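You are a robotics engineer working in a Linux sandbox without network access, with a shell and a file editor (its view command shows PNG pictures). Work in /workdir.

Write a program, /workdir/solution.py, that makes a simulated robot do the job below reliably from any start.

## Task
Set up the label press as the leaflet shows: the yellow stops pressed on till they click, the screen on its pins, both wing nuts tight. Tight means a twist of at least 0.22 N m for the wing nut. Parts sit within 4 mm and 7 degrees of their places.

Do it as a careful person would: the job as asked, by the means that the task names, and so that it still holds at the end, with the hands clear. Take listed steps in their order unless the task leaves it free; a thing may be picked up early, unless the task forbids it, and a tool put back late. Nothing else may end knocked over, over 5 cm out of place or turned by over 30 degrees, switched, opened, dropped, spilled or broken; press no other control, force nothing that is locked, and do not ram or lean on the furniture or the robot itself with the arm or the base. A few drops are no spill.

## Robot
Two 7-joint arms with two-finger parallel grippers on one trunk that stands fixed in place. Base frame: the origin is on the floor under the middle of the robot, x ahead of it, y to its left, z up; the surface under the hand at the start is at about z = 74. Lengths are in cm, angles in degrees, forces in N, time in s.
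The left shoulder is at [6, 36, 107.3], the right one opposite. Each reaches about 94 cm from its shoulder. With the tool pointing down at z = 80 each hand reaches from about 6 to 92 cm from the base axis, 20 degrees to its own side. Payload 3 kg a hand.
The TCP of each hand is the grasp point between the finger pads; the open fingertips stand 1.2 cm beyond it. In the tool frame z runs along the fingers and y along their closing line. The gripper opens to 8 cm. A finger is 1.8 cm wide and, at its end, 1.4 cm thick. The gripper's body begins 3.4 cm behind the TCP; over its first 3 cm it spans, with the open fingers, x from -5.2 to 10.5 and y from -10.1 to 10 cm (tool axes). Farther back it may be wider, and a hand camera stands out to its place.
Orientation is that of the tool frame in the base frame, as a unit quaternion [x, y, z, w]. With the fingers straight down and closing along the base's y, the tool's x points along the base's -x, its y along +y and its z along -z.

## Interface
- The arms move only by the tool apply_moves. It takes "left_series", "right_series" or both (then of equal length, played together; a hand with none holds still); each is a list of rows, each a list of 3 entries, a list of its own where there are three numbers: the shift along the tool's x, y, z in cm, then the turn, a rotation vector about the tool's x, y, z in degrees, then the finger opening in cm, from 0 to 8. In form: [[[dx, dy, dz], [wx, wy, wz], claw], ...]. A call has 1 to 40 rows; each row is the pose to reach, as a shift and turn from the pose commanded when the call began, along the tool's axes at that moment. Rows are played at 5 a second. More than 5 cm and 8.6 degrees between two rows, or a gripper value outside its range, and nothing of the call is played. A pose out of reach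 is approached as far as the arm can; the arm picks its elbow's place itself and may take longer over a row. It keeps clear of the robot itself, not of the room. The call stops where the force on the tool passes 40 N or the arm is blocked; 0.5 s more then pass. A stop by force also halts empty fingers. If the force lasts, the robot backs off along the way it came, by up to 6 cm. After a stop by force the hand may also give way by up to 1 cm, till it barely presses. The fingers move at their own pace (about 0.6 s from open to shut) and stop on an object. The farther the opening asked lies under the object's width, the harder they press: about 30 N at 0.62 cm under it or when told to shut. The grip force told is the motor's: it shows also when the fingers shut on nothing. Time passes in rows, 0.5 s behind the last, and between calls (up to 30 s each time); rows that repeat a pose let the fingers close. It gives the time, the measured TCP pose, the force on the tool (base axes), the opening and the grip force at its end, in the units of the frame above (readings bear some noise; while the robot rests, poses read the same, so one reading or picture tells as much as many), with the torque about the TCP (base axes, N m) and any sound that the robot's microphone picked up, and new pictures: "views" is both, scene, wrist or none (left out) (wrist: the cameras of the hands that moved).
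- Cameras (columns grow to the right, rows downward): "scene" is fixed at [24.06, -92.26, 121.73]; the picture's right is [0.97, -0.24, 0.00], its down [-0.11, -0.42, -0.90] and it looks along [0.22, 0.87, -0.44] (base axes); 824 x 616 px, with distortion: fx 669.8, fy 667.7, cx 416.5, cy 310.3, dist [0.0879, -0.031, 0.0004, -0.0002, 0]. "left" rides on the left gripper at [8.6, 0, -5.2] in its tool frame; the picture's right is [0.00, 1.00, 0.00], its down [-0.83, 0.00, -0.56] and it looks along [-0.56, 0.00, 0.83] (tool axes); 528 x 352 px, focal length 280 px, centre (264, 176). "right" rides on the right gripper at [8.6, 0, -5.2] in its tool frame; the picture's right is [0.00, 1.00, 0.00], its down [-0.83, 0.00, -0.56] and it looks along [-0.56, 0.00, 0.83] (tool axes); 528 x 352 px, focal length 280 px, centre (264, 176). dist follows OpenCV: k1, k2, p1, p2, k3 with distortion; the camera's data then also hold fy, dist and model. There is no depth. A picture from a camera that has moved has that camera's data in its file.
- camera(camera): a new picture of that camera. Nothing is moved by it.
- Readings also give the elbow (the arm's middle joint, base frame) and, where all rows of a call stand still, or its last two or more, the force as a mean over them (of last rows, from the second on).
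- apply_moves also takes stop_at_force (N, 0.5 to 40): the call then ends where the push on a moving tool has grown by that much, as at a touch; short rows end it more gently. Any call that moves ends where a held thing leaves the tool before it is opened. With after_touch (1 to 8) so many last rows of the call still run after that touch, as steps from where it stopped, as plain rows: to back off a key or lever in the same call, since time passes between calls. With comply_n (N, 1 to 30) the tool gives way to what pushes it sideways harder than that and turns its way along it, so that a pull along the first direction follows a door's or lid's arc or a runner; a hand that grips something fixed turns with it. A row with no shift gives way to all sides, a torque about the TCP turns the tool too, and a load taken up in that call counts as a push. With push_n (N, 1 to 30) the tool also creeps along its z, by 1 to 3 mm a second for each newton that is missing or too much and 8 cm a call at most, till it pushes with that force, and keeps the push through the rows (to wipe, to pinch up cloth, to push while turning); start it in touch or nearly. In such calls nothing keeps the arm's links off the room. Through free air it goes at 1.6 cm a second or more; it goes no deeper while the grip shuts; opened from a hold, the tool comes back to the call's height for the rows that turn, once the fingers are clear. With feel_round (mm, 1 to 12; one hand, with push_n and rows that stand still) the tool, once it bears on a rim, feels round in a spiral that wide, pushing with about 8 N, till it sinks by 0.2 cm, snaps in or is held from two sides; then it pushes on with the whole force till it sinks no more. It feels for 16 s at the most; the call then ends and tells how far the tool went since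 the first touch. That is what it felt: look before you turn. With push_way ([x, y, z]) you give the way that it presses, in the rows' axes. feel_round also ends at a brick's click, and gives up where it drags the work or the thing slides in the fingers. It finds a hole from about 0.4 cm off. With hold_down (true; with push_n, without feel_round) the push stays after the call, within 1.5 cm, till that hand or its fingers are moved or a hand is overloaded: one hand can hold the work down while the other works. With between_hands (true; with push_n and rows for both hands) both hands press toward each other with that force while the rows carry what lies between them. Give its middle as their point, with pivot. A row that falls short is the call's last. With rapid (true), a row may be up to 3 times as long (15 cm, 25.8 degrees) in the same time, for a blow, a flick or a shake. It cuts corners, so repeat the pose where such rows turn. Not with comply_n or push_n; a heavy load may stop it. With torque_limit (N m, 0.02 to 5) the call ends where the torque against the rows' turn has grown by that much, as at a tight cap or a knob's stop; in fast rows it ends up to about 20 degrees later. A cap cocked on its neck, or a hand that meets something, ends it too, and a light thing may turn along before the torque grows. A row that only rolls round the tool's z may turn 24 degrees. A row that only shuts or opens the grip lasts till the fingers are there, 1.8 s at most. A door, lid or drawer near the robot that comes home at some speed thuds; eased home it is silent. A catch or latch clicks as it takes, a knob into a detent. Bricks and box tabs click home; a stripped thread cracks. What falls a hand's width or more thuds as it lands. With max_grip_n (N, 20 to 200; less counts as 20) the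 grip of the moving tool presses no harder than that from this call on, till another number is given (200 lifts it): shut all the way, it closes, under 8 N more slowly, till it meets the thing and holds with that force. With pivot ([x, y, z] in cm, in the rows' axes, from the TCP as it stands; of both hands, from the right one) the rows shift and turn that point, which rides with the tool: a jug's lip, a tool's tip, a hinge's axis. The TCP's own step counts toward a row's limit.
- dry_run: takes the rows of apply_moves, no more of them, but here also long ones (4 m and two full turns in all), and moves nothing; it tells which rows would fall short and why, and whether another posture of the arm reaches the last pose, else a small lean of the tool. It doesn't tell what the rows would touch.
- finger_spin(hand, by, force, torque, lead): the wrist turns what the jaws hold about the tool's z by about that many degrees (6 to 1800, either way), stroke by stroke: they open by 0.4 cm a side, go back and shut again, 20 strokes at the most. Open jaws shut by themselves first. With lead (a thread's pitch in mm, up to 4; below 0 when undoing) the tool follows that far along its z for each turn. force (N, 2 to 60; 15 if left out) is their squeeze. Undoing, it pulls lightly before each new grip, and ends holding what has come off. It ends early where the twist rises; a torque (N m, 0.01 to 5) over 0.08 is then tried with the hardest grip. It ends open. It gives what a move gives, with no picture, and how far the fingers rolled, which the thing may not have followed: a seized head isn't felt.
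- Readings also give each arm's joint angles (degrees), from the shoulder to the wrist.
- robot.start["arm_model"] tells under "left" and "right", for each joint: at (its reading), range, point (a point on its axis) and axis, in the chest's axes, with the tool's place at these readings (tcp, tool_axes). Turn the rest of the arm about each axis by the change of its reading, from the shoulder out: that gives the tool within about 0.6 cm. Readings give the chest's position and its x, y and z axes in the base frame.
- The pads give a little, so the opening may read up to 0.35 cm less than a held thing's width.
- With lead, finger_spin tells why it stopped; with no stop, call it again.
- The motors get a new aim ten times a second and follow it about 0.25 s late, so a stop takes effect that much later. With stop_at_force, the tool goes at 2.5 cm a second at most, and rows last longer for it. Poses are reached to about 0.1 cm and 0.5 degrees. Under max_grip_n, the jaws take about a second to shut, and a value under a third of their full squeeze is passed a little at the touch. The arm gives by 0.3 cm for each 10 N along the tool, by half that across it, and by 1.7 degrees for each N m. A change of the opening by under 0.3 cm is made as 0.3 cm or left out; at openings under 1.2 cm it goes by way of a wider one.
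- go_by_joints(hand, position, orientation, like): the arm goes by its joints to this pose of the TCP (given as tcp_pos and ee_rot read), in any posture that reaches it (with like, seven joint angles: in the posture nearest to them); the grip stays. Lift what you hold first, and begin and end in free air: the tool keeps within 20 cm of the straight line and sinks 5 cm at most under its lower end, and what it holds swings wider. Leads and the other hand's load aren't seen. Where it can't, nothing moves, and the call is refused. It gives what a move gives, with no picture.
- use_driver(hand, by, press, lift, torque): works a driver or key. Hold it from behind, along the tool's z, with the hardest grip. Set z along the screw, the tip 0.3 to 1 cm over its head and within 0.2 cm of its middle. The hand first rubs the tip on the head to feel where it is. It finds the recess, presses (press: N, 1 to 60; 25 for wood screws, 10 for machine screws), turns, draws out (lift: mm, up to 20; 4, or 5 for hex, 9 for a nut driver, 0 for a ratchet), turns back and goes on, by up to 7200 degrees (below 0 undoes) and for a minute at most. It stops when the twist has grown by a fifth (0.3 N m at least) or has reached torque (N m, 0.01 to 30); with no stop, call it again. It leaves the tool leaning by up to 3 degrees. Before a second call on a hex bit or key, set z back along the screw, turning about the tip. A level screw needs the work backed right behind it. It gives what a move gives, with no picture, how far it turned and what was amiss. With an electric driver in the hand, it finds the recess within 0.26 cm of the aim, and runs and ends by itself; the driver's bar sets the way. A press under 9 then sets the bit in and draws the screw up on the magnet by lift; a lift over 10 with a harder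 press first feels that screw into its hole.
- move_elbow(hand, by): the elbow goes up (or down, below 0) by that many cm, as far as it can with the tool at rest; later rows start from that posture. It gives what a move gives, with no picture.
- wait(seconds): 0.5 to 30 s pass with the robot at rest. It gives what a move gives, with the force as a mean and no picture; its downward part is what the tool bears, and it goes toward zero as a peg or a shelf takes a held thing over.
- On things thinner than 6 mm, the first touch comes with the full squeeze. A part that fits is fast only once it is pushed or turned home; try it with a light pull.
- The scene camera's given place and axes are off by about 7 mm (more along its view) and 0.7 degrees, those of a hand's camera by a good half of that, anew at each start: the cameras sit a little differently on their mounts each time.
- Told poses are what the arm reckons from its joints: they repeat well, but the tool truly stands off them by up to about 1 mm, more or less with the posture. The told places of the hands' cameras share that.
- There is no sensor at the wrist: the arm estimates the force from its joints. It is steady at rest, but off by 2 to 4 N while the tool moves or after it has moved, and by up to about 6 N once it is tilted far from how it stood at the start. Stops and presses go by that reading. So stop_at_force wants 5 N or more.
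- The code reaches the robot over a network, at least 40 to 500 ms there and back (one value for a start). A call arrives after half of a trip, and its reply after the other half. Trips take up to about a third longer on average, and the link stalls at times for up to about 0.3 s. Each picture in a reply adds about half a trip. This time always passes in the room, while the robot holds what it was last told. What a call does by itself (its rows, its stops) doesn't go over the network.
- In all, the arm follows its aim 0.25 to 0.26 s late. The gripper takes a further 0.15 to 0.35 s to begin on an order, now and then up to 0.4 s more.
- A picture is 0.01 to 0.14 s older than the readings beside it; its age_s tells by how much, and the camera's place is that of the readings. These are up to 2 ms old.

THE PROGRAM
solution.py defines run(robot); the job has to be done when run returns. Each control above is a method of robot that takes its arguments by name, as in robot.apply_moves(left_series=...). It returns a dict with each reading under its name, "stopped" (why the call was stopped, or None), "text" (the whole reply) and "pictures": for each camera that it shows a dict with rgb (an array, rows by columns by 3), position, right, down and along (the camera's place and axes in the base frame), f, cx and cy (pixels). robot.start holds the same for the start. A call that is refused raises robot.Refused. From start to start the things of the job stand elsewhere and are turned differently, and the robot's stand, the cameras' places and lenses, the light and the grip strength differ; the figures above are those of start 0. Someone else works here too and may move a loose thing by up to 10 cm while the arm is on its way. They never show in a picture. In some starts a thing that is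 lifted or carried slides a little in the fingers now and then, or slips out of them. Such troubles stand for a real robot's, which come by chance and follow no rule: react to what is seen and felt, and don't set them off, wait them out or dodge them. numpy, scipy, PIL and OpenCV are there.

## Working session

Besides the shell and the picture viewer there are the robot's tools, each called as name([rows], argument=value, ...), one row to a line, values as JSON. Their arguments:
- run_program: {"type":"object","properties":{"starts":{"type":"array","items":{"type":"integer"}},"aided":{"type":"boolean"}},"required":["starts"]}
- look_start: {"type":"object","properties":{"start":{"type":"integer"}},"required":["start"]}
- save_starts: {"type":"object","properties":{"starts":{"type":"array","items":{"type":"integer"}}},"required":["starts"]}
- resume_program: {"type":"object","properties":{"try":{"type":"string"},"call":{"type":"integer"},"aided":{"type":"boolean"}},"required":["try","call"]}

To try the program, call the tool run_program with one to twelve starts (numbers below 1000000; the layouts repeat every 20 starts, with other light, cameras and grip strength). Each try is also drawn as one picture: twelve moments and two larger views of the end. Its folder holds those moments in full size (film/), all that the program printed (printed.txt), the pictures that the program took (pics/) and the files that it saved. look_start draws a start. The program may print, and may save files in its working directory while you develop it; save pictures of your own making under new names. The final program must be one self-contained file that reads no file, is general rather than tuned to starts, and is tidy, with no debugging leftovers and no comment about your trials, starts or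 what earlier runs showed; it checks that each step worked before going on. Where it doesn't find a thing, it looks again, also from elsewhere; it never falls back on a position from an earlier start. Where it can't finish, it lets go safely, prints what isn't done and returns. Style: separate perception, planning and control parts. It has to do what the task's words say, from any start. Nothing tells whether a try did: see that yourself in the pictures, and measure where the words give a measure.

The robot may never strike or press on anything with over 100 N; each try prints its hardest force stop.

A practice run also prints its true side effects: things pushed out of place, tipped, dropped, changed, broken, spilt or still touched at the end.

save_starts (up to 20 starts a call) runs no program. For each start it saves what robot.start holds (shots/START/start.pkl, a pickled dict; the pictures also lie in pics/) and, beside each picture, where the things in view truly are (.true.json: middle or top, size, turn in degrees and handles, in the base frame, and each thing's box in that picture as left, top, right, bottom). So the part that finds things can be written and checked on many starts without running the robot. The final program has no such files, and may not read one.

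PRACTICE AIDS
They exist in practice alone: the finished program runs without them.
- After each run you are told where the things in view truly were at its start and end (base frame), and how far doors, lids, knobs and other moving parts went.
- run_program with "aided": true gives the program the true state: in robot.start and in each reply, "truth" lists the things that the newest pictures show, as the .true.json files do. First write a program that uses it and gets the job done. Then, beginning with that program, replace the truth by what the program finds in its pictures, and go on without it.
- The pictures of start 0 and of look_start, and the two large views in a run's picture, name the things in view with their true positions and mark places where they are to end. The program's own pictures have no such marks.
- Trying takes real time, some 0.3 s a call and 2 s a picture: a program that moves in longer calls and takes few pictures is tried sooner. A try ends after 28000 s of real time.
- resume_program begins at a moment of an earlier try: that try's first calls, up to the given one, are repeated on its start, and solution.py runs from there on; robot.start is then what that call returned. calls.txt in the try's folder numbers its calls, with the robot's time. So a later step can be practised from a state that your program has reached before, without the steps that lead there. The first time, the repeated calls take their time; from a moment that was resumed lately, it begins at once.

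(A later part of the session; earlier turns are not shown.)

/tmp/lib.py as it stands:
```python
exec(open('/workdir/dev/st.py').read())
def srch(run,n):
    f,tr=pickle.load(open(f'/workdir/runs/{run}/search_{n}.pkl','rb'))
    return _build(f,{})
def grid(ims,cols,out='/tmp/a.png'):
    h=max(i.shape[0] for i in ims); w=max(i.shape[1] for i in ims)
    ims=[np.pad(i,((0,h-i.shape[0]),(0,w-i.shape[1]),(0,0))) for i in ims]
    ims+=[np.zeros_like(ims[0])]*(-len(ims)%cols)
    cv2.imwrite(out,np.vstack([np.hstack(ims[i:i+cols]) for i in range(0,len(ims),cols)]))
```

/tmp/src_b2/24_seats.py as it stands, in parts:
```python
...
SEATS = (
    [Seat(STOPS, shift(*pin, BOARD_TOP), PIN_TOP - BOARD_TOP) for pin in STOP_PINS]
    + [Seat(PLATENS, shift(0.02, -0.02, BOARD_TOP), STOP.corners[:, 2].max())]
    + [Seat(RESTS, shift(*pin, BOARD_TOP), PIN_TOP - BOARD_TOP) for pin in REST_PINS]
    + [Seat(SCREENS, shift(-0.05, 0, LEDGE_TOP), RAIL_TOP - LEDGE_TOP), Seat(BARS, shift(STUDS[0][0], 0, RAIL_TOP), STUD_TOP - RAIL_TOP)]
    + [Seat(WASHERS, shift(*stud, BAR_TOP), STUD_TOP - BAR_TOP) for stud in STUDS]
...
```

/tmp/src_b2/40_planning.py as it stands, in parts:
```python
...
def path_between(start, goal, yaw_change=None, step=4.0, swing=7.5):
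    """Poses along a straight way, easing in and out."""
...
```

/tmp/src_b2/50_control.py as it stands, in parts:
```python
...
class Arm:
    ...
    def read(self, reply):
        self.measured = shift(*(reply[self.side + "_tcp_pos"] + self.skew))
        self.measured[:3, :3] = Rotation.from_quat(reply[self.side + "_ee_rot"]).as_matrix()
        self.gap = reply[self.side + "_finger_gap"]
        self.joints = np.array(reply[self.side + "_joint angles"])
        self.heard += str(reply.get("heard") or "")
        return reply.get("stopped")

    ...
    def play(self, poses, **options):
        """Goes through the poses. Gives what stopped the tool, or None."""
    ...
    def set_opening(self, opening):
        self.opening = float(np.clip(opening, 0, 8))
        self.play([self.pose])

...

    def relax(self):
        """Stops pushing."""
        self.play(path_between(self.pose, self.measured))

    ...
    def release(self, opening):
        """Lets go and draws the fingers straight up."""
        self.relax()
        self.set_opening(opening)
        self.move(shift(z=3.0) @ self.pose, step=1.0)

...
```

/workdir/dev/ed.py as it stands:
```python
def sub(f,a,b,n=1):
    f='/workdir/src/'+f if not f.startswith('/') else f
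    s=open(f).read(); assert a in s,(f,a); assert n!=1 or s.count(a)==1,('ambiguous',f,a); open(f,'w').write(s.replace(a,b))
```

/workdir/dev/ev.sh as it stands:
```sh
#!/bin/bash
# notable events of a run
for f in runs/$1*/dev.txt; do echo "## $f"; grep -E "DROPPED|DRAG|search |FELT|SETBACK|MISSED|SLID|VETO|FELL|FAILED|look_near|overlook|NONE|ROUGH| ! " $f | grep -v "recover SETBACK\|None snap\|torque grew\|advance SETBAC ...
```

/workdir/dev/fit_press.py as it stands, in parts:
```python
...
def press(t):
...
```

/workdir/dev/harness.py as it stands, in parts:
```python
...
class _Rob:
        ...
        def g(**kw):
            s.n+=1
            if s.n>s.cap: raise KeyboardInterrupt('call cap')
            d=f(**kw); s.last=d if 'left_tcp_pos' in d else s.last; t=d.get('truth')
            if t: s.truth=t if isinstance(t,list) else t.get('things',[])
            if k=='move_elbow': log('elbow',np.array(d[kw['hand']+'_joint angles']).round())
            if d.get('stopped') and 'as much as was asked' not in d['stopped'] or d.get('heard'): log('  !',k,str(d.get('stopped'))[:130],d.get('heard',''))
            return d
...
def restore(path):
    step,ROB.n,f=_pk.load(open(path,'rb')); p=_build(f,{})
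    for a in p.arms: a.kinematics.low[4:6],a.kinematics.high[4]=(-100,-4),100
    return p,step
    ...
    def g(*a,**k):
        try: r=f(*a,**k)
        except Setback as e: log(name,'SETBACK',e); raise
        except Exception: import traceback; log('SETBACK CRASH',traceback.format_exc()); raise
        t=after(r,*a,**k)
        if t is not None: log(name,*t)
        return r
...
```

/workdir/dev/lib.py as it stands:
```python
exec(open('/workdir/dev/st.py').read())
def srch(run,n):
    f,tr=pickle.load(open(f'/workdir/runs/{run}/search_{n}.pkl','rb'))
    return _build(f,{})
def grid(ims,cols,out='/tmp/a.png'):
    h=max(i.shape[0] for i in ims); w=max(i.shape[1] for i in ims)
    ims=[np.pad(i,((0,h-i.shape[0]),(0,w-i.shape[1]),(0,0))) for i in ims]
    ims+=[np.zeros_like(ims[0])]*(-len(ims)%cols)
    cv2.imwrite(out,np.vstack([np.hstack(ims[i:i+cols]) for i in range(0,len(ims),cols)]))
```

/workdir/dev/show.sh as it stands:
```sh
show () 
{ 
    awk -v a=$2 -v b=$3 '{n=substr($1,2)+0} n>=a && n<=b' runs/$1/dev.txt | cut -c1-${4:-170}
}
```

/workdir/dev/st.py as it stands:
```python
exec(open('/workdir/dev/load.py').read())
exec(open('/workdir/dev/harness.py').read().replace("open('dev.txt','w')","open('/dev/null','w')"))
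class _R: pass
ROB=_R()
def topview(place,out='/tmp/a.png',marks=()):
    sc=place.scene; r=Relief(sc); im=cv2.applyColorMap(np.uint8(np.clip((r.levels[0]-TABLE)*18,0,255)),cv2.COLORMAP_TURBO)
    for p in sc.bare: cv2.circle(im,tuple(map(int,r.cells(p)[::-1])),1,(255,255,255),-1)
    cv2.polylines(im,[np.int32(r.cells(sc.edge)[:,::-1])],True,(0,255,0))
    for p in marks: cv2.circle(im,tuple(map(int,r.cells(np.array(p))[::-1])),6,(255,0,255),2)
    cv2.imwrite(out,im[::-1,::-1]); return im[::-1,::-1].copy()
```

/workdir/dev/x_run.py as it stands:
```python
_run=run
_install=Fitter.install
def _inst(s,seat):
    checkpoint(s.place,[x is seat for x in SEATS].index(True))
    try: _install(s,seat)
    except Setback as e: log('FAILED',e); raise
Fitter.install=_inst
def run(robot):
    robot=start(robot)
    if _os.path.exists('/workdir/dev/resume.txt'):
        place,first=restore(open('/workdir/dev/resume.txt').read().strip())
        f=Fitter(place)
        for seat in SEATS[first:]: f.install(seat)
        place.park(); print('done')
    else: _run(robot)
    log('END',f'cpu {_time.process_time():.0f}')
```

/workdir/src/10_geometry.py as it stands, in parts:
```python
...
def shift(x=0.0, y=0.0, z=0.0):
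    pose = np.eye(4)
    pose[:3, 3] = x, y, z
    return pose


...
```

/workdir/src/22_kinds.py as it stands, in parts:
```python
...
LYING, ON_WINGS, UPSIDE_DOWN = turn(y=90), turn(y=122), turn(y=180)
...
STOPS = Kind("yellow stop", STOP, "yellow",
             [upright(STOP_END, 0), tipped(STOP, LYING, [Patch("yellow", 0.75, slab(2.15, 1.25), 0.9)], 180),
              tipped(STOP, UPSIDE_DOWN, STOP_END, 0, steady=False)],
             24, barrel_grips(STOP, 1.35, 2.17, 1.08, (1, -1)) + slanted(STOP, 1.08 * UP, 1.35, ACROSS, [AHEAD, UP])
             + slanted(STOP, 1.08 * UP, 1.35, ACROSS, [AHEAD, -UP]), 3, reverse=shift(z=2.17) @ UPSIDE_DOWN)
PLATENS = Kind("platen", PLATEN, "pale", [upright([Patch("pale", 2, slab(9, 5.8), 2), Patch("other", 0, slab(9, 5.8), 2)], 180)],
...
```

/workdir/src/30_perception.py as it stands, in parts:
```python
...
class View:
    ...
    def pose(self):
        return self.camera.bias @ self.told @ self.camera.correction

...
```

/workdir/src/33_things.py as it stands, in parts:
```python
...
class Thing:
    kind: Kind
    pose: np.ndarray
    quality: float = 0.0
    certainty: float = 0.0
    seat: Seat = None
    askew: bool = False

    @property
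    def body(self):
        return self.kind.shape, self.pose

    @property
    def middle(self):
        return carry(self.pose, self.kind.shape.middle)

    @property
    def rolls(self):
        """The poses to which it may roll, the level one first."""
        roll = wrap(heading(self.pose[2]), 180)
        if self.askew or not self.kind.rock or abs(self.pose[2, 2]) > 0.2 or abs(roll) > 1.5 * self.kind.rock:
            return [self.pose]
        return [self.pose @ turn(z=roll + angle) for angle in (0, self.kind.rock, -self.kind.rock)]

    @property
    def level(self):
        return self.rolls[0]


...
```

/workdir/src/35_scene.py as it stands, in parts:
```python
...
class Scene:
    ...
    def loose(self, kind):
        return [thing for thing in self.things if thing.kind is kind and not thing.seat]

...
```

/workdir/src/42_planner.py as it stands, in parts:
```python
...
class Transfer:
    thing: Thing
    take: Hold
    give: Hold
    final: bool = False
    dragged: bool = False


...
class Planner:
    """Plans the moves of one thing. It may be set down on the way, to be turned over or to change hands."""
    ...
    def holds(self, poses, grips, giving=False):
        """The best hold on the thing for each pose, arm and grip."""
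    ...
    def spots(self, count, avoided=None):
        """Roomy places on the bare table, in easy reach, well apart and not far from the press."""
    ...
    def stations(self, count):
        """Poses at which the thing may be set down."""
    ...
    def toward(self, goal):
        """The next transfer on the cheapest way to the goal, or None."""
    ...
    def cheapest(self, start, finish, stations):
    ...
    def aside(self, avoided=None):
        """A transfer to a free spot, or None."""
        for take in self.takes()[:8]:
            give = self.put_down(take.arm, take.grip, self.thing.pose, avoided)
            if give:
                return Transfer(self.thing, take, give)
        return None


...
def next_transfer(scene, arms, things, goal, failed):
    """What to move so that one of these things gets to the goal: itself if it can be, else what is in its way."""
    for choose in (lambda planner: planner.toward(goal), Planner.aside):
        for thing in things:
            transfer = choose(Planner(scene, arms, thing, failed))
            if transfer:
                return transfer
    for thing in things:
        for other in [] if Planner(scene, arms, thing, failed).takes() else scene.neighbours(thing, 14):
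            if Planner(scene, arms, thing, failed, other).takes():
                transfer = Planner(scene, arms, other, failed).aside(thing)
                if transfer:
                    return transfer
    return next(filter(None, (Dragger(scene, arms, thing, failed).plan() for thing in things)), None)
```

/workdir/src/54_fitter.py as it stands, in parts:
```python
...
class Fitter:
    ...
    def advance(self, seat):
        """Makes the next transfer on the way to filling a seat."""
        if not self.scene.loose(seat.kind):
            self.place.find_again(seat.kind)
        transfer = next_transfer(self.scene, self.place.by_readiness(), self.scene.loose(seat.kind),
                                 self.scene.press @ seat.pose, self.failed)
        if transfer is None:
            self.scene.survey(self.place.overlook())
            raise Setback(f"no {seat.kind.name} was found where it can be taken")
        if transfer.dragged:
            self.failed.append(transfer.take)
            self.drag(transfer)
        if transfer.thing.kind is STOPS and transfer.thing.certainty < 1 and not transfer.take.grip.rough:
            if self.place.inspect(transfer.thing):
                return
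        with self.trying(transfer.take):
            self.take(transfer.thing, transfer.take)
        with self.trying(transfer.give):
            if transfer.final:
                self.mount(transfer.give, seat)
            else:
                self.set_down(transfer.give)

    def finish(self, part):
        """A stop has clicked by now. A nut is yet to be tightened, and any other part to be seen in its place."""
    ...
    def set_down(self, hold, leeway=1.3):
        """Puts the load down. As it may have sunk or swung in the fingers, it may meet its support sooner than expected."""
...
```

```bash
cd /workdir; dev/ev.sh 032_start3 150 30; . dev/show.sh; show 032_start20 50 330 150 | grep -v "advance SETBACK\|recover SETBACK\|cramped\|set_opening\|in hand"
```

```text
## runs/032_start33/dev.txt
[29] overlook
[98]   ! apply_moves stopped in row 16 (right hand): the force on the tool changed by as much as was asked; the commanded pose now lies on the row's l
[114]   ! apply_moves stopped in row 1 (right hand): the force on the tool passed its limit at 40 N (the readings are from after the stop); the comman
[141]   ! apply_moves stopped in row 15 (right hand): the force on the tool changed by as much as was asked; the commanded pose now lies on the row's 
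[192]   ! apply_moves stopped in row 16 (right hand): the force on the tool changed by as much as was asked; the commanded pose now lies on the row's 
[234] next_transfer rubber rest DRAG TOUCH right [70.8 -4.6 77.5] yaw 15 pitch 0 c27 -> [69.  -0.4 77.5] yaw 15 pitch 0 c27 
[238]   ! apply_moves stopped in row 11 (right hand): the force on the tool passed its limit at 40 N (the readings are from after the stop); the comma
[243] look_near rubber rest [70.1  -4.89 75.15] True [array([71.67, -8.72, 75.15])]
[243] next_transfer rubber rest DRAG TOUCH left [70.4 -4.3 77.5] yaw 15 pitch 0 c25 -> [68.7 -0.1 77.5] yaw 15 pitch 0 c25 
[255] look_near rubber rest [69.95 -4.57 75.15] True [array([70.56, -7.04, 75.09])]
[255] next_transfer rubber rest DRAG TOUCH right [67.4 -3.9 77.4] yaw 45 pitch 0 c25 -> [67.4  0.6 77.4] yaw 45 pitch 0 c25 
[265] look_near rubber rest [70.56 -2.54 75.09] True [array([70.43, -5.05, 75.15])]
[441] next_transfer wing nut  ROUGH left [39.2 -9.9 75.3] yaw 180 pitch -0 c4 -> [66.1 29.2 75.3] yaw -30 pitch -0 c2 
[451] take SETBACK the wing nut is not where it was
[457] look_near wing nut [39.49 -9.6  74.74] True [array([39.23, -9.57, 74.75])]
[457] next_transfer wing nut  ROUGH left [37.6 -8.7 75.3] yaw 180 pitch 0 c11 -> [67.  27.4 75.3] yaw -30 pitch 0 c10 
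## runs/032_start35/dev.txt
[29] overlook
[114]   ! apply_moves stopped in row 16 (right hand): the force on the tool changed by as much as was asked; the commanded pose now lies on the row's 
[160]   ! apply_moves stopped in row 16 (right hand): the force on the tool changed by as much as was asked; the commanded pose now lies on the row's 
[206]   ! apply_moves stopped in row 16 (right hand): the force on the tool changed by as much as was asked; the commanded pose now lies on the row's 
[249] recheck SETBACK the rubber rest is not where it was
[249] take SETBACK the rubber rest is not where it was
[253] look_near rubber rest [64.4  -8.54 75.15] True [array([66.83, -0.65, 75.15])]
[269]   ! apply_moves stopped in row 3 (left hand): it sank and bears again, or is held from two sides; the commanded pose is now the measured one 
[269] enter FELT [0.63 0.47]
[269] insert MISSED
[273]   ! apply_moves stopped in row 3 (left hand): it sank and bears again, or is held from two sides; the commanded pose is now the measured one 
[273] enter FELT [ 0.24 -0.32]
[273] insert MISSED
[273] mount SETBACK the rubber rest does not go into its place
[281] recheck SETBACK the rubber rest is not where it was
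[281] take SETBACK the rubber rest is not where it was
[285] look_near rubber rest [67.04 41.91 75.15] True [array([67.2 , 40.83, 75.09])]
[474] next_transfer wing nut  ROUGH left [ 42.6 -15.4  75.3] yaw -90 pitch 0 c3 -> [ 55.2 -17.9  75.3] yaw -60 pitch 0 c5 
[496] recheck SETBACK the wing nut is not where it was
[496] take SETBACK the wing nut is not where it was
[500] look_near wing nut [ 55.04 -18.09  74.75] True [array([ 55.83, -18.26,  74.75])]
[701] has_slid SLID
[701] mount SETBACK the squeegee has slid in the fingers
## runs/032_start36/dev.txt
[29] overlook
[97]   ! apply_moves stopped in row 16 (right hand): the force on the tool changed by as much as was asked; the commanded pose now lies on the row's l
[174]   ! apply_moves stopped in row 16 (left hand): the force on the tool changed by as much as was asked; the commanded pose now lies on the row's l
[221] has_slid SLID
[221] mount SETBACK the rubber rest has slid in the fingers
[255] has_slid SLID
[255] mount SETBACK the screen has slid in the fingers
[334] next_transfer wing nut  ROUGH left [ 38.6 -19.7  75.3] yaw 15 pitch 0 c6 -> [55.9 15.8 75.3] yaw -15 pitch 0 c2 
[354] recheck SETBACK the wing nut is not where it was
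[354] take SETBACK the wing nut is not where it was
[362] look_near wing nut [56.06 16.04 74.75] True [array([ 49.63, -25.17,  74.75]), array([56.4 , 14.61, 74.69])]
[362] next_transfer wing nut  ROUGH right [ 49.8 -25.2  75.3] yaw 90 pitch 0 c11 -> [ 76.1 -44.   75.3] yaw 60 pitch 0 c5 
[381] recheck SETBACK the wing nut is not where it was
[381] take SETBACK the wing nut is not where it was
[385] look_near wing nut [ 76.09 -43.75  74.75] True [array([56.4 , 14.61, 74.69]), array([ 76.39, -44.92,  74.75])]
[433] engage False MISSED
[433] insert MISSED
[437]   ! apply_moves stopped in row 3 (right hand): it sank and bears again, or is held from two sides; the commanded pose is now the measured one 
[437] enter FELT [-0.03 -0.01]
[587]   ! apply_moves stopped in row 1 (right hand): the held thing left the tool; the commanded pose is now the measured one 
[613]   ! apply_moves stopped in row 4 (right hand): the held thing left the tool; the commanded pose is now the measured one 
[613] right FELL SHORT at [56.  16.1 83.9] yaw -0 pitch -0 goal [68.6 -7.9 88.5] yaw -0 pitch -0 19 joints [ 30.  49.  21.  83. -20.  52.  57.] [46. 4
[614] mount SETBACK the counterweight is not where it was
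[618] look_near counterweight [56.04 16.14 75.  ] True [array([39.1 ,  3.66, 74.6 ]), array([55.85, 16.18, 74.6 ])]
[648] has_slid SLID
[648] mount SETBACK the counterweight has slid in the fingers
[673] recheck SETBACK the ink pot is not where it was
[673] take SETBACK the ink pot is not where it was
[677] look_near ink pot [45.99 12.45 76.83] True [array([46.05, 12.5 , 76.83])]
[685]   ! apply_moves stopped in row 7 (right hand): the held thing left the tool; the commanded pose is now the measured one 
[54] adjust left [ 0.26  0.08  0.22 -0.24  0.17  0.29]
[54] == checkpoint step 0
[54] next_transfer yellow stop   right [29.1 -6.3 75.6] yaw 155 pitch 52 c18 -> [27.9 -4.1 75.9] yaw -90 pitch -33 c13 
[58] recheck yellow stop q 0.63 cert 0.1 [29.67 -6.55 74.68] None
[61] recheck yellow stop q 0.87 cert 0.1 [29.73 -6.59 74.68] None
[64] lower 8.0 short 0.04 miss [-0.01  0.  ] F [1.3 0.3 4. ]
[69] lower 8.0 short 0.19 miss [0.06 0.04] F [-1.4 -0.7  8.7]
[72] next_transfer yellow stop   left [28.  -4.7 75.9] yaw -0 pitch 0 c4 -> [44.9  0.7 77.4] yaw -45 pitch 0 c1 FINAL
[76] recheck yellow stop q 0.71 cert 5.8 [27.91 -4.59 75.09] None
[76] next_transfer yellow stop   left [ 29.  -13.   75.3] yaw 148 pitch 0 c21 -> [65.9 22.3 75.3] yaw -90 pitch 0 c6 
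[79] recheck yellow stop q 0.74 cert 0.0 [ 29.69 -13.36  74.68] None
[81] recheck yellow stop q 0.64 cert 0.3 [ 29.72 -13.35  74.68] None
[81] take SETBACK the yellow stop lies turned another way
[81] next_transfer yellow stop   left [ 29.2 -12.9  75.3] yaw -36 pitch 0 c27 -> [65.9 23.7 75.3] yaw -90 pitch 0 c6 
[83] recheck yellow stop q 0.76 cert 2.6 [ 29.62 -13.3   74.68] None
[85] recheck yellow stop q 0.85 cert 3.8 [ 29.74 -13.31  74.68] None
[88] lower 8.0 short 0.02 miss [-0.01 -0.07] F [ 2.2 -0.5  0.6]
[92] lower 8.0 short 0.10 miss [ 0.14 -0.09] F [ 2.6  0.8 -0.5]
[95] next_transfer yellow stop   left [66.1 23.7 75.6] yaw -94 pitch -32 c3 -> [64.8 34.5 75.9] yaw -30 pitch 53 c3 
[97] recheck SETBACK the yellow stop is not where it was
[97] take SETBACK the yellow stop is not where it was
[101] look_near yellow stop [66.08 22.97 74.68] True [array([58.55, -4.38, 74.68]), array([27.91, -4.59, 75.09]), array([67.12, 22.92, 74.68])]
[101] next_transfer yellow stop   left [67.1 22.9 75.3] yaw -91 pitch -0 c0 -> [63.9 35.  75.3] yaw -90 pitch 0 c0 
[105] recheck yellow stop q 0.67 cert 1.2 [67.11 22.88 74.68] None
[107] recheck yellow stop q 0.73 cert 2.4 [67.13 22.97 74.68] None
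[110] lower 8.0 short 0.01 miss [-0.04 -0.02] F [2.2 0.4 0.8]
[114] lower 8.0 short 0.08 miss [0.08 0.04] F [ 3.1 -0.3  2.6]
[116]   ! apply_moves stopped in row 1 (left hand): the force on the tool passed its limit at 40 N (the readings are from after the stop); the command
[117] next_transfer yellow stop   left [64.  35.7 75.6] yaw -88 pitch -32 c3 -> [64.8 34.5 75.9] yaw -30 pitch 53 c3 
[119] recheck yellow stop q 0.79 cert 6.8 [64.16 34.95 74.68] None
[122] lower 8.0 short 0.08 miss [ 0.05 -0.04] F [1.9 0.2 0.6]
[126] lower 8.0 short 0.07 miss [-0.02  0.08] F [1.2 0.3 1.8]
[129] next_transfer yellow stop   left [64.1 35.  75.9] yaw -0 pitch -0 c0 -> [44.9  0.7 77.4] yaw -45 pitch 0 c1 FINAL
[131] recheck yellow stop q 0.76 cert 9.4 [64.25 34.88 75.09] None
[134] lower 8.0 short -0.06 miss [-0.01 -0.04] F [ 2.6 -0.8  0.4]
[143] lower 8.0 short 1.01 miss [-0.04  0.02] F [2.5 0.3 0.1]
[144]   ! apply_moves stopped in row 3 (left hand): it sank and bears again, or is held from two sides; the commanded pose is now the measured one 
[144] enter FELT [-0.07 -0.01]
[145]   ! apply_moves stopped in row 15 (left hand): the force on the tool changed by as much as was asked; the commanded pose now lies on the row's l
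[145] lower 28 short 1.19 miss [0.02 0.  ] F [ 1.5 -0.6  1.2]
[148] == checkpoint step 1
[148] next_transfer yellow stop   left [26.9 -5.2 75.6] yaw -150 pitch 52 c3 -> [27.  -5.6 75.6] yaw -150 pitch 52 c3 
[150] recheck yellow stop q 1.00 cert 13.5 [27.91 -4.61 75.09] None
[153] lower 8.0 short 0.01 miss [0.   0.02] F [ 1.3  0.1 -0.6]
[157] lower 8.0 short 0.26 miss [-0.05 -0.13] F [2.  0.1 0.2]
[160] next_transfer yellow stop   left [26.9 -5.7 75.6] yaw -150 pitch 52 c3 -> [27.  -5.5 75.6] yaw -150 pitch 52 c3 
[162] recheck yellow stop q 1.00 cert 21.3 [27.85 -5.18 75.09] None
[165] lower 8.0 short 0.02 miss [-0.07 -0.03] F [ 2.4 -1.3  0.9]
[169] lower 8.0 short 0.23 miss [-0.05 -0.02] F [1.6 0.3 2.6]
[172] next_transfer yellow stop   left [27.  -5.5 75.6] yaw -150 pitch 52 c3 -> [27.  -5.5 75.6] yaw -150 pitch 52 c3 
[174] recheck yellow stop q 1.00 cert 29.2 [27.97 -4.96 75.09] None
[177] lower 8.0 short 0.02 miss [-0.04 -0.01] F [2.3 0.5 0.1]
[182] lower 8.0 short 0.32 miss [ 0.01 -0.  ] F [1.7 0.1 1.1]
[185] next_transfer yellow stop   left [27.  -5.5 75.6] yaw -151 pitch 52 c3 -> [27.  -5.5 75.6] yaw -151 pitch 52 c3 
[187] recheck yellow stop q 1.00 cert 37.0 [27.95 -4.96 75.09] None
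[190] lower 8.0 short 0.01 miss [-0.01 -0.04] F [ 2.3 -0.6 -0.3]
[194] lower 8.0 short 0.29 miss [-0.02 -0.02] F [ 0.8 -1.   2. ]
[197] next_transfer yellow stop   left [27.  -5.5 75.6] yaw -151 pitch 52 c3 -> [27.  -5.5 75.6] yaw -151 pitch 52 c3 
[199] recheck yellow stop q 1.00 cert 44.9 [27.94 -4.95 75.09] None
[202] lower 8.0 short 0.06 miss [0.01 0.02] F [ 2.1  0.2 -0.1]
[206] lower 8.0 short 0.17 miss [ 0.05 -0.05] F [2.1 1.  3.5]
[209] next_transfer yellow stop   left [27.  -5.6 75.6] yaw -151 pitch 52 c3 -> [27.  -5.5 75.6] yaw -151 pitch 52 c3 
[211] recheck yellow stop q 1.00 cert 52.6 [27.98 -5.04 75.09] None
[214] lower 8.0 short 0.04 miss [-0.02  0.08] F [ 3.4 -0.4  0.5]
[218] lower 8.0 short 0.28 miss [ 0.02 -0.02] F [3.4 0.7 2.6]
[221] next_transfer yellow stop   left [26.9 -5.6 75.6] yaw -151 pitch 52 c3 -> [27.  -5.5 75.6] yaw -151 pitch 52 c3 
[223] recheck yellow stop q 1.00 cert 60.4 [27.86 -5.12 75.09] None
[226] lower 8.0 short -0.05 miss [-0.01 -0.04] F [1.3 0.  0.5]
[231] lower 8.0 short 0.31 miss [-0.    0.01] F [ 2.  -0.5  0.2]
[234] next_transfer yellow stop   left [27.  -5.5 75.6] yaw -151 pitch 52 c3 -> [27.  -5.5 75.6] yaw -151 pitch 52 c3 
[236] recheck yellow stop q 1.00 cert 68.2 [27.95 -4.98 75.09] None
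[239] lower 8.0 short 0.06 miss [-0.02  0.05] F [ 2.7 -0.5 -0.1]
[243] lower 8.0 short 0.26 miss [ 0.   -0.07] F [ 4.  -0.6  0.2]
[246] next_transfer yellow stop   left [26.9 -5.6 75.6] yaw -151 pitch 52 c3 -> [27.  -5.5 75.6] yaw -151 pitch 52 c3 
[248] recheck yellow stop q 0.93 cert 76.0 [27.94 -5.   75.09] None
[251] lower 8.0 short 0.05 miss [ 0.02 -0.03] F [2.4 1.6 0.2]
[255] lower 8.0 short 0.27 miss [0.03 0.02] F [2.3 1.1 0.5]
[258] next_transfer yellow stop   left [27.  -5.5 75.6] yaw -151 pitch 52 c3 -> [27.  -5.5 75.6] yaw -151 pitch 52 c3 
[260] recheck yellow stop q 1.00 cert 83.8 [27.96 -4.9  75.09] None
[263] lower 8.0 short -0.00 miss [ 0.04 -0.02] F [ 1.3 -0.8  0.4]
[267] lower 8.0 short 0.27 miss [ 0.01 -0.03] F [2.3 0.1 0.9]
[270] next_transfer yellow stop   left [26.9 -5.6 75.6] yaw -151 pitch 52 c3 -> [27.  -5.5 75.6] yaw -151 pitch 52 c3 
[272] recheck yellow stop q 1.00 cert 91.6 [27.92 -5.03 75.09] None
[275] lower 8.0 short 0.02 miss [ 0.   -0.02] F [ 1.4 -1.5  0. ]
[279] lower 8.0 short 0.29 miss [-0.05  0.04] F [ 1.4 -0.4  0.5]
[282] next_transfer yellow stop   left [26.9 -5.5 75.6] yaw -151 pitch 52 c3 -> [27.  -5.5 75.6] yaw -151 pitch 52 c3 
[284] recheck yellow stop q 1.00 cert 99.5 [27.93 -4.92 75.09] None
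[287] lower 8.0 short -0.03 miss [-0.05  0.  ] F [ 3.6 -0.3  2.3]
[291] lower 8.0 short 0.25 miss [-0.04  0.02] F [ 2.7 -1.1  1.5]
[294] next_transfer yellow stop   left [27.  -5.5 75.6] yaw -151 pitch 52 c3 -> [27.  -5.5 75.6] yaw -151 pitch 52 c3 
[296] recheck yellow stop q 1.00 cert 107.2 [27.99 -4.91 75.09] None
[299] lower 8.0 short 0.06 miss [-0.01 -0.  ] F [2.1 1.3 0.5]
[303] lower 8.0 short 0.27 miss [-0.03 -0.02] F [1.9 0.4 0.3]
[306] next_transfer yellow stop   left [26.9 -5.5 75.6] yaw -151 pitch 52 c3 -> [27.  -5.5 75.6] yaw -151 pitch 52 c3 
[308] recheck yellow stop q 1.00 cert 115.1 [27.94 -4.97 75.09] None
[311] lower 8.0 short 0.02 miss [ 0.08 -0.01] F [ 3.3 -0.9 -0.5]
[315] lower 8.0 short 0.20 miss [-0.02  0.01] F [ 2.  -1.   0.5]
[318] next_transfer yellow stop   left [26.9 -5.5 75.6] yaw -151 pitch 52 c3 -> [27.  -5.5 75.6] yaw -151 pitch 52 c3 
[320] recheck yellow stop q 1.00 cert 122.9 [27.85 -5.   75.09] None
[323] lower 8.0 short 0.04 miss [-0.02  0.01] F [2.6 0.3 0.7]
[327] lower 8.0 short 0.23 miss [0.01 0.03] F [ 2.4 -0.7  0.7]
[330] next_transfer yellow stop   left [27.  -5.5 75.6] yaw -151 pitch 52 c3 -> [27.  -5.5 75.6] yaw -151 pitch 52 c3 
```

```bash
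cd /workdir; cat > /tmp/v.py <<'EOF'
exec(open('/workdir/dev/lib.py').read())
place,_=restore('/workdir/runs/032_start20/state_148.pkl'); sc=place.scene
th=[t for t in sc.loose(STOPS) if t.middle[0]<40][0]; print(th.pose.round(2),th.askew)
pl=Planner(sc,place.arms,th); goal=sc.press@SEATS[1].pose
start,finish=[pl.holds([p],STOPS.grips) for p in (th.level,goal)]
print('start',[(k[1].side[0],k[2],round(h.cost)) for k,h in start.items()])
print('finish',[(k[1].side[0],k[2],round(h.cost)) for k,h in finish.items()])
print(pl.spots(8))
st=pl.stations(8); print(len(st))
for giving in (False,True):
    H=pl.holds(st,STOPS.grips,giving); d={}
    for k,h in H.items(): key=(k[1].side[0],k[2],round(st[k[0]][2,2])); d[key]=min(d.get(key,99),round(h.cost))
    print(giving,d)
print(pl.cheapest(start,finish,st)[0])
print([(i,(-g.pose[:3,2]).round(2)) for i,g in enumerate(STOPS.grips) if g.cost==3])
topview(place)
EOF
python3 /tmp/v.py
```

```text
[[-0.   -1.   -0.   27.91]
 [-1.    0.    0.   -4.59]
 [-0.    0.   -1.   76.17]
 [ 0.    0.    0.    1.  ]] False
start [('l', 24, 4), ('r', 24, 13), ('l', 25, 8), ('r', 25, 8), ('l', 26, 9), ('r', 26, 9), ('l', 27, 9), ('r', 27, 17), ('l', 33, 21), ('r', 33, 13), ('l', 34, 3), ('r', 34, 3)]
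finish [('l', 20, 3), ('r', 20, 2), ('l', 21, 9), ('r', 21, 9), ('l', 22, 9), ('r', 22, 9), ('l', 23, 6), ('r', 23, 6), ('l', 29, 4), ('r', 29, 4), ('l', 30, 4), ('r', 30, 4)]
[array([ 49.94, -24.99]), array([ 35.94, -28.99]), array([31.94, 31.01]), array([27.94, -4.99]), array([65.94, 23.01]), array([33.94, 17.01]), array([ 61.94, -12.99]), array([ 69.94, -32.99])]
104
False {('l', 0, 0): 0, ('r', 0, 0): 0, ('l', 1, 0): 0, ('r', 1, 0): 0, ('l', 2, 0): 8, ('r', 2, 0): 8, ('l', 3, 0): 8, ('r', 3, 0): 9, ('l', 4, 0): 8, ('r', 4, 0): 8, ('l', 5, 0): 8, ('r', 5, 0): 9, ('l', 6, 0): 3, ('r', 6, 0): 3, ('l', 7, 0): 3, ('r', 7, 0): 3, ('l', 8, 0): 11, ('r', 8, 0): 11, ('l', 9, 0): 11, ('r', 9, 0): 11, ('l', 10, 0): 11, ('r', 10, 0): 11, ('l', 11, 0): 11, ('r', 11, 0): 11, ('l', 12, 0): 6, ('r', 12, 0): 6, ('l', 13, 0): 6, ('r', 13, 0): 6, ('l', 14, 0): 6, ('r', 14, 0): 6, ('l', 15, 0): 6, ('r', 15, 0): 6, ('l', 16, 0): 8, ('r', 16, 0): 8, ('l', 17, 0): 8, ('r', 17, 0): 8, ('l', 18, 0): 8, ('r', 18, 0): 8, ('l', 19, 0): 8, ('r', 19, 0): 8, ('l', 20, 1): 0, ('r', 20, 1): 0, ('l', 21, 1): 8, ('r', 21, 1): 8, ('l', 22, 1): 8, ('r', 22, 1): 9, ('l', 23, 1): 5, ('r', 23, 1): 5, ('l', 28, 0): 3, ('r', 28, 0): 4, ('l', 29, 1): 3, ('r', 29, 1): 13, ('l', 30, 1): 3, ('r', 30, 1): 4, ('l', 31, 0): 3, ('r', 31, 0): 14, ('l', 32, 0): 3, ('r', 32, 0): 4, ('l', 35, 0): 3, ('r', 35, 0): 14}
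True {('l', 0, 0): 0, ('r', 0, 0): 0, ('l', 1, 0): 0, ('r', 1, 0): 0, ('l', 2, 0): 8, ('r', 2, 0): 8, ('l', 3, 0): 8, ('r', 3, 0): 9, ('l', 4, 0): 8, ('r', 4, 0): 8, ('l', 5, 0): 8, ('r', 5, 0): 9, ('l', 6, 0): 3, ('r', 6, 0): 3, ('l', 7, 0): 3, ('r', 7, 0): 3, ('l', 8, 0): 11, ('r', 8, 0): 11, ('l', 9, 0): 11, ('r', 9, 0): 11, ('l', 10, 0): 11, ('r', 10, 0): 11, ('l', 11, 0): 11, ('r', 11, 0): 11, ('l', 12, 0): 6, ('r', 12, 0): 6, ('l', 13, 0): 6, ('r', 13, 0): 6, ('l', 14, 0): 6, ('r', 14, 0): 6, ('l', 15, 0): 6, ('r', 15, 0): 6, ('l', 16, 0): 8, ('r', 16, 0): 8, ('l', 17, 0): 8, ('r', 17, 0): 8, ('l', 18, 0): 8, ('r', 18, 0): 8, ('l', 19, 0): 8, ('r', 19, 0): 8, ('l', 20, 1): 0, ('r', 20, 1): 0, ('l', 21, 1): 8, ('r', 21, 1): 8, ('l', 22, 1): 8, ('r', 22, 1): 9, ('l', 23, 1): 5, ('r', 23, 1): 5, ('l', 28, 1): 3, ('l', 28, 0): 3, ('r', 28, 0): 4, ('r', 28, 1): 8, ('l', 29, 1): 3, ('r', 29, 1): 5, ('l', 30, 1): 3, ('r', 30, 1): 4, ('l', 31, 0): 3, ('l', 31, 1): 3, ('r', 31, 1): 3, ('r', 31, 0): 14, ('l', 32, 0): 3, ('r', 32, 0): 4, ('l', 35, 0): 3, ('r', 35, 0): 14}
inf
[(6, array([1., 0., 0.])), (7, array([1., 0., 0.])), (28, array([0.62, 0.  , 0.79])), (29, array([0.53, 0.  , 0.85])), (30, array([0.79, 0.  , 0.62])), (31, array([0.85, 0.  , 0.53])), (32, array([ 0.62,  0.  , -0.79])), (33, array([ 0.53,  0.  , -0.85])), (34, array([ 0.79,  0.  , -0.62])), (35, array([ 0.85,  0.  , -0.53]))]
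```

```bash
cd /workdir; cat > /tmp/e.py <<'EOF'
exec(open('/workdir/dev/ed.py').read())
sub('22_kinds.py','3, reverse=shift(z=2.17) @ UPSIDE_DOWN)','3, reverse=shift(z=2.17) @ UPSIDE_DOWN, toppling=5.0)')
sub('42_planner.py','''    final: bool = False
''','''    final: bool = False
    parking: bool = False
''')
sub('42_planner.py','''                return Transfer(self.thing, take, give)''','''                return Transfer(self.thing, take, give, parking=True)''')
sub('42_planner.py','''    for choose in (lambda planner: planner.toward(goal), Planner.aside):
''','''    for choose in (lambda planner: planner.toward(goal), lambda planner: not planner.thing.parked and planner.aside()):
''')
sub('33_things.py','''    askew: bool = False
''','''    askew: bool = False
    parked: bool = False
''')
sub('54_fitter.py','''                self.set_down(transfer.give)
''','''                self.set_down(transfer.give)
        transfer.thing.parked = transfer.parking
''')
EOF
python3 /tmp/e.py; python3 /tmp/v.py | tail -2 | head -1; sed -n 112,118p runs/032_start20/calls.txt | cut -c1-330; sed -n 111,115p runs/032_start33/calls.txt | cut -c1-330; . dev/show.sh; show 032_start33 101 120 220;  show 032_start33 234 245 220; grep -c "passed its limit" runs/0[23]*/dev.txt | grep -v ":0"
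```

```text
63.1841873190425
112 350.2 s camera
113 352.7 s apply_moves
114 358.5 s apply_moves
115 359.2 s apply_moves
116 360.2 s apply_moves
117 362.0 s apply_moves
118 377.4 s apply_moves
111 292.5 s apply_moves
112 298.4 s apply_moves
113 299.3 s apply_moves
114 300.3 s apply_moves
115 302.2 s apply_moves
[101] == checkpoint step 1
[101] next_transfer yellow stop   right [ 48.9 -60.5  75.3] yaw -72 pitch -0 c3 -> [ 50.  -61.1  75.3] yaw 60 pitch 0 c2 
[103] recheck yellow stop q 0.97 cert 2.2 [ 48.74 -60.38  74.68] None
[105] recheck yellow stop q 0.85 cert 3.3 [ 48.82 -60.46  74.68] None
[108] lower 8.0 short 0.04 miss [-0.02 -0.08] F [0.4 2.9 1.3]
[109] set_opening 0.0 gap 1.3 grip 33.5
[110] take in hand off nominal [ 0.06 -0.01  0.03]
[112] lower 8.0 short -0.01 miss [0.06 0.05] F [-0.4  1.8  3. ]
[114]   ! apply_moves stopped in row 1 (right hand): the force on the tool passed its limit at 40 N (the readings are from after the stop); the commande 
[115] next_transfer yellow stop   right [ 49.7 -61.7  75.6] yaw 63 pitch -32 c3 -> [ 50.8 -61.5  75.9] yaw -30 pitch 53 c3 
[117] recheck yellow stop q 0.84 cert 7.3 [ 50.02 -61.22  74.68] None
[120] lower 8.0 short 0.01 miss [-0.02 -0.06] F [-1.   3.4  2.7]
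[234] confirm True  [(0.62, array([ 0.01, -0.02]))]
[234] == checkpoint step 5
[234] next_transfer rubber rest DRAG TOUCH right [70.8 -4.6 77.5] yaw 15 pitch 0 c27 -> [69.  -0.4 77.5] yaw 15 pitch 0 c27 
[238]   ! apply_moves stopped in row 11 (right hand): the force on the tool passed its limit at 40 N (the readings are from after the stop); the command 
[239] advance SETBACK the rubber rest is not where it was
[243] look_near rubber rest [70.1  -4.89 75.15] True [array([71.67, -8.72, 75.15])]
[243] next_transfer rubber rest DRAG TOUCH left [70.4 -4.3 77.5] yaw 15 pitch 0 c25 -> [68.7 -0.1 77.5] yaw 15 pitch 0 c25 
runs/023_start2/dev.txt:2
runs/024_start22/dev.txt:3
runs/028_start25/dev.txt:1
runs/032_start20/dev.txt:1
runs/032_start33/dev.txt:2
```

```bash
cd /workdir; for r in 023_start2 024_start22 028_start25; do grep -B6 "passed its limit" runs/$r/dev.txt | grep -E "next_transfer|passed|lower" | tail -9 | cut -c1-125; echo; done
```

```text
[503] next_transfer washer  right [ 62.9 -49.7  76.4] yaw 0 pitch 0 c0 -> [ 62.  -18.   81.6] yaw -0 pitch 0 c0 FINAL
[508] lower 5 short 0.15 miss [ 0.01 -0.  ] F [-0.9  1.4  5.4]
[509]   ! apply_moves stopped in row 1 (right hand): the force on the tool passed its limit at 40 N (the readings are from af
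[586] next_transfer wing nut  right [ 45.3 -61.2  75.6] yaw -161 pitch 52 c3 -> [ 46.8 -61.4  75.9] yaw 150 pitch -33 c4 
[593] lower 5 short 0.00 miss [-0.02 -0.02] F [-0.4  1.1  1.1]
[594]   ! apply_moves stopped in row 1 (right hand): the force on the tool passed its limit at 40 N (the readings are from af

[373]   ! apply_moves stopped in row 1 (right hand): the force on the tool passed its limit at 40 N (the readings are from af
[407] lower 8.0 short 0.05 miss [0.03 0.01] F [-1.2 -0.3 -0.4]
[410] next_transfer wing nut  right [ 41.4 -61.4  75.6] yaw 29 pitch -32 c3 -> [ 42.5 -61.8  75.9] yaw -60 pitch 53 c3 
[417] lower 8.0 short 0.32 miss [-0.06  0.02] F [-3.9 -0.5 -1. ]
[419]   ! apply_moves stopped in row 1 (right hand): the force on the tool passed its limit at 40 N (the readings are from af
[630] lower 8.0 short 0.05 miss [0.03 0.04] F [-1.1 -0.7  1.3]
[633] next_transfer wing nut  right [ 55.4 -63.5  75.6] yaw 29 pitch -32 c3 -> [ 54.8 -37.5  75.9] yaw -30 pitch 53 c7 
[638] lower 8.0 short 0.29 miss [-0.04 -0.03] F [-3.  -0.4  6.7]
[640]   ! apply_moves stopped in row 1 (right hand): the force on the tool passed its limit at 40 N (the readings are from af

[370] lower 8.0 short 0.06 miss [0.05 0.02] F [-0.3 -2.1  2.3]
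[374] next_transfer wing nut  right [ 59.7 -20.5  75.3] yaw 11 pitch 0 c3 -> [ 62.1 -21.7  75.3] yaw -30 pitch 0 c3 
[379]   ! apply_moves stopped in row 18 (right hand): the force on the tool passed its limit at 40 N (the readings are from a
```

```bash
cd /workdir; cat > /tmp/e.py <<'EOF'
exec(open('/workdir/dev/ed.py').read())
sub('50_control.py','''    def relax(self):
        """Stops pushing."""
        self.play(path_between(self.pose, self.measured))''','''    def relax(self, lift=0.0):
        """Stops pushing."""
        self.play(path_between(self.pose, shift(z=lift) @ self.measured))''')
sub('50_control.py','''        self.relax()
        self.set_opening(opening)''','''        self.relax(0.07)
        self.set_opening(opening)''')
EOF
python3 /tmp/e.py; python3 dev/build.py dev/harness.py dev/x_run.py
```

```text
(no output)
```

run_program(starts=[40,37,38,28])

```text
start 40: the program ran to its end; ended at 2227 s after 600 calls; force stops 0; side effects: none; picture: runs/033_start40/film.png
truly, at the start (base frame, cm): white platen middle [53.4, 44.8, 75.0], turned 48.0 degrees; rubber screen rest middle [28.2, -19.6, 75.1], turned 96.0 degrees; rubber screen rest middle [30.8, -24.5, 75.1], turned -11.0 degrees; printing screen middle [49.6, 24.0, 75.0], turned -89.0 degrees; clamp bar middle [60.7, -26.2, 75.5], turned -91.0 degrees; thick washer middle [59.0, -37.4, 75.3], turned -91.0 degrees; counterweight middle [35.6, 23.4, 74.6], turned -146.0 degrees; thick washer middle [58.9, -42.8, 75.3], turned -91.0 degrees; counterweight middle [27.4, 22.7, 74.6], turned -141.0 degrees; squeegee middle [43.8, -30.6, 77.0], turned 18.0 degrees; ink pot middle [59.9, 12.1, 76.8], turned -179.0 degrees; yellow lay stop middle [58.6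, -4.4, 74.7], turned -72.0 degrees; yellow lay stop middle [29.7, -13.3, 74.7], turned -126.0 degrees; yellow lay stop middle [29.8, -6.6, 74.7], turned 64.0 degrees; wing nut middle [29.1, 4.0, 74.7], turned -63.0 degrees; wing nut middle [31.8, -45.5, 74.7], turned -65.0 degrees
truly, at the end (base frame, cm): white platen middle [53.4, 44.8, 75.0], turned 48.0 degrees; rubber screen rest middle [28.2, -19.6, 75.1], turned 96.0 degrees; rubber screen rest middle [30.8, -24.5, 75.1], turned -11.0 degrees; printing screen middle [49.6, 24.0, 75.0], turned -89.0 degrees; clamp bar middle [60.7, -26.2, 75.5], turned -91.0 degrees; thick washer middle [59.0, -37.4, 75.3], turned -91.0 degrees; counterweight middle [35.6, 23.4, 74.6], turned -146.0 degrees; thick washer middle [58.9, -42.8, 75.3], turned -91.0 degrees; counterweight middle [27.4, 22.7, 74.6], turned -141.0 degrees; squeegee middle [43.8, -30.6, 77.0], turned 18.0 degrees; ink pot middle [59.9, 12.1, 76.8], turned -179.0 degrees; yellow lay stop middle [39.0, 0.7, 76.6], turned 24.0 degrees; yellow lay stop middle [45.0, 0.7, 76.6], turned 85.0 degrees; wing nut middle [62.2, 34.4, 74.7], turned 5.0 degrees; wing nut middle [31.8, -45.5, 74.7], turned -65.0 degrees; slotted block middle [42.5, -41.5, 75.5], turned -90.0 degrees
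truly, parts that move: hinged press rail turns from 0 (shut) to 35 (open) degrees: -0 at the start, -0 to -0 on the way, -0 at the end
Stopped, as the yellow stop could not be brought to its place. Not done: yellow stop, platen, rubber rest, rubber rest, screen, clamp bar, washer, washer, wing nut, wing nut, counterweight, counterweight, ink pot, squeegee.

start 37: the program ran to its end; ended at 1733 s after 701 calls; force stops 0; side effects: none; picture: runs/033_start37/film.png
truly, at the start (base frame, cm): white platen middle [47.9, 37.1, 75.0], turned -113.0 degrees; rubber screen rest middle [69.1, -28.8, 75.1], turned 91.0 degrees; rubber screen rest middle [44.1, -21.5, 75.1], turned -96.0 degrees; printing screen middle [57.5, 20.5, 75.0], turned 88.0 degrees; clamp bar middle [58.8, -30.2, 75.5], turned -90.0 degrees; thick washer middle [57.3, -41.4, 75.3], turned -90.0 degrees; counterweight middle [39.4, 26.2, 74.6], turned 119.0 degrees; thick washer middle [57.4, -46.8, 75.3], turned -90.0 degrees; counterweight middle [34.6, 17.3, 74.6], turned -28.0 degrees; squeegee middle [32.9, -47.6, 77.0], turned -168.0 degrees; ink pot middle [69.5, 35.5, 76.8], turned -108.0 degrees; yellow lay stop middle [35.3, -20.2, 74.7], turned -38.0 degrees; yellow lay stop middle [35.7, -9.6, 74.7], turned -4.0 degrees; yellow lay stop middle [72.9, -49.6, 74.7], turned 33.0 degrees; wing nut middle [43.9, -26.1, 74.7], turned -28.0 degrees; wing nut middle [35.4, -30.2, 74.7], turned 162.0 degrees
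truly, at the end (base frame, cm): rubber screen rest middle [39.0, 2.0, 76.6], turned 92.0 degrees; rubber screen rest middle [39.0, -8.0, 76.6], turned 9.0 degrees; printing screen middle [47.0, -2.9, 78.8], turned -90.0 degrees; clamp bar middle [57.0, -2.9, 80.1], turned -90.0 degrees; squeegee middle [45.9, -15.5, 78.9], turned -90.0 degrees; ink pot middle [46.1, 9.1, 78.3], turned 176.0 degrees; wing nut middle [57.0, 2.0, 81.7], turned 26.0 degrees; slotted block middle [47.5, -41.5, 75.5], turned -90.0 degrees; ribbed rest middle [58.8, -35.7, 74.6], turned -90.0 degrees
The press is set up.

start 38: the program ran to its end; ended at 1345 s after 595 calls; force stops 1, the hardest at 40 N; side effects: none; picture: runs/033_start38/film.png
truly, at the start (base frame, cm): white platen middle [39.4, 47.9, 75.0], turned -162.0 degrees; rubber screen rest middle [32.4, -7.5, 75.1], turned -17.0 degrees; rubber screen rest middle [66.1, -36.7, 75.1], turned -57.0 degrees; printing screen middle [61.7, 27.1, 75.0], turned 73.0 degrees; clamp bar middle [58.1, -27.2, 75.5], turned -83.0 degrees; thick washer middle [57.9, -38.5, 75.3], turned -83.0 degrees; counterweight middle [41.9, -19.9, 74.6], turned -89.0 degrees; thick washer middle [58.5, -43.8, 75.3], turned -83.0 degrees; counterweight middle [37.7, 23.6, 74.6], turned -123.0 degrees; squeegee middle [34.4, -31.8, 77.0], turned 123.0 degrees; ink pot middle [37.9, 31.9, 76.8], turned 166.0 degrees; yellow lay stop middle [51.2, -19.4, 74.7], turned -175.0 degrees; yellow lay stop middle [57.7, -16.0, 74.7], turned -37.0 degrees; yellow lay stop middle [51.5, -28.8, 74.7], turned 10.0 degrees; wing nut middle [32.7, -14.9, 74.7], turned -128.0 degrees; wing nut middle [34.5, 7.2, 74.7], turned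 -170.0 degrees
truly, at the end (base frame, cm): white platen middle [47.0, 2.1, 76.5], turned -90.0 degrees; rubber screen rest middle [39.0, 7.0, 76.6], turned -17.0 degrees; rubber screen rest middle [39.0, -3.0, 76.6], turned -57.0 degrees; printing screen middle [47.0, 2.1, 78.8], turned -90.0 degrees; clamp bar middle [56.9, 1.9, 80.1], turned 90.0 degrees; thick washer middle [56.9, -3.0, 80.5], turned -90.0 degrees; counterweight middle [63.6, 2.1, 80.4], turned -29.0 degrees; thick washer middle [57.0, 7.1, 80.5], turned 0.0 degrees; counterweight middle [63.6, 2.1, 79.2], turned 177.0 degrees; squeegee middle [46.0, -10.5, 78.9], turned 90.0 degrees; ink pot middle [46.0, 14.1, 78.3], turned 90.0 degrees; wing nut middle [57.0, 7.0, 81.7], turned 65.0 degrees; wing nut middle [57.0, -3.0, 81.7], turned 19.0 degrees; slotted block middle [47.5, -36.5, 75.5], turned -90.0 degrees; ribbed rest middle [58.7, -32.7, 74.6], turned -84.0 degrees; felt pad middle [40.5, -89.0, 74.4], turned -90.0 degrees
The press is set up.

start 28: the program ran to its end; ended at 1460 s after 640 calls; force stops 0; side effects: none; picture: runs/033_start28/film.png
truly, at the start (base frame, cm): white platen middle [79.1, 45.6, 75.0], turned 74.0 degrees; rubber screen rest middle [66.0, -49.7, 75.1], turned 14.0 degrees; rubber screen rest middle [72.0, -17.9, 75.1], turned 66.0 degrees; printing screen middle [54.3, 30.3, 75.0], turned 58.0 degrees; clamp bar middle [64.0, -23.1, 75.5], turned -95.0 degrees; thick washer middle [61.4, -34.1, 75.3], turned -95.0 degrees; counterweight middle [38.7, -3.8, 74.6], turned -30.0 degrees; thick washer middle [60.9, -39.5, 75.3], turned -95.0 degrees; counterweight middle [71.4, 27.6, 74.6], turned 131.0 degrees; squeegee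 middle [40.0, -40.2, 77.0], turned 137.0 degrees; ink pot middle [56.3, 54.7, 76.8], turned -138.0 degrees; yellow lay stop middle [44.4, -17.6, 74.7], turned -3.0 degrees; yellow lay stop middle [83.7, -26.0, 74.7], turned -70.0 degrees; yellow lay stop middle [40.9, -17.8, 74.7], turned -20.0 degrees; wing nut middle [39.1, 5.3, 74.7], turned 59.0 degrees; wing nut middle [40.7, -12.7, 74.7], turned 100.0 degrees
truly, at the end (base frame, cm): white platen middle [52.0, 2.0, 76.5], turned -90.0 degrees; rubber screen rest middle [44.1, -3.0, 76.6], turned 10.0 degrees; rubber screen rest middle [44.0, 6.9, 76.6], turned 69.0 degrees; printing screen middle [51.9, 2.0, 78.8], turned -90.0 degrees; clamp bar middle [62.0, 2.0, 80.1], turned -90.0 degrees; thick washer middle [61.9, 7.0, 80.5], turned -89.0 degrees; counterweight middle [68.6, 2.0, 80.4], turned 150.0 degrees; thick washer middle [62.0, -3.0, 80.5], turned -89.0 degrees; counterweight middle [68.5, 2.0, 79.2], turned 130.0 degrees; squeegee middle [50.9, -10.5, 78.9], turned 90.0 degrees; ink pot middle [51.0, 14.1, 78.3], turned 148.0 degrees; wing nut middle [62.0, -3.0, 81.7], turned -163.0 degrees; wing nut middle [62.0, 7.0, 81.7], turned -158.0 degrees; slotted block middle [52.5, -36.5, 75.5], turned -90.0 degrees; felt pad middle [45.5, -89.0, 74.4], turned -90.0 degrees; spool dish middle [55.0, -89.0, 74.5], turned -90.0 degrees
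The press is set up.
```

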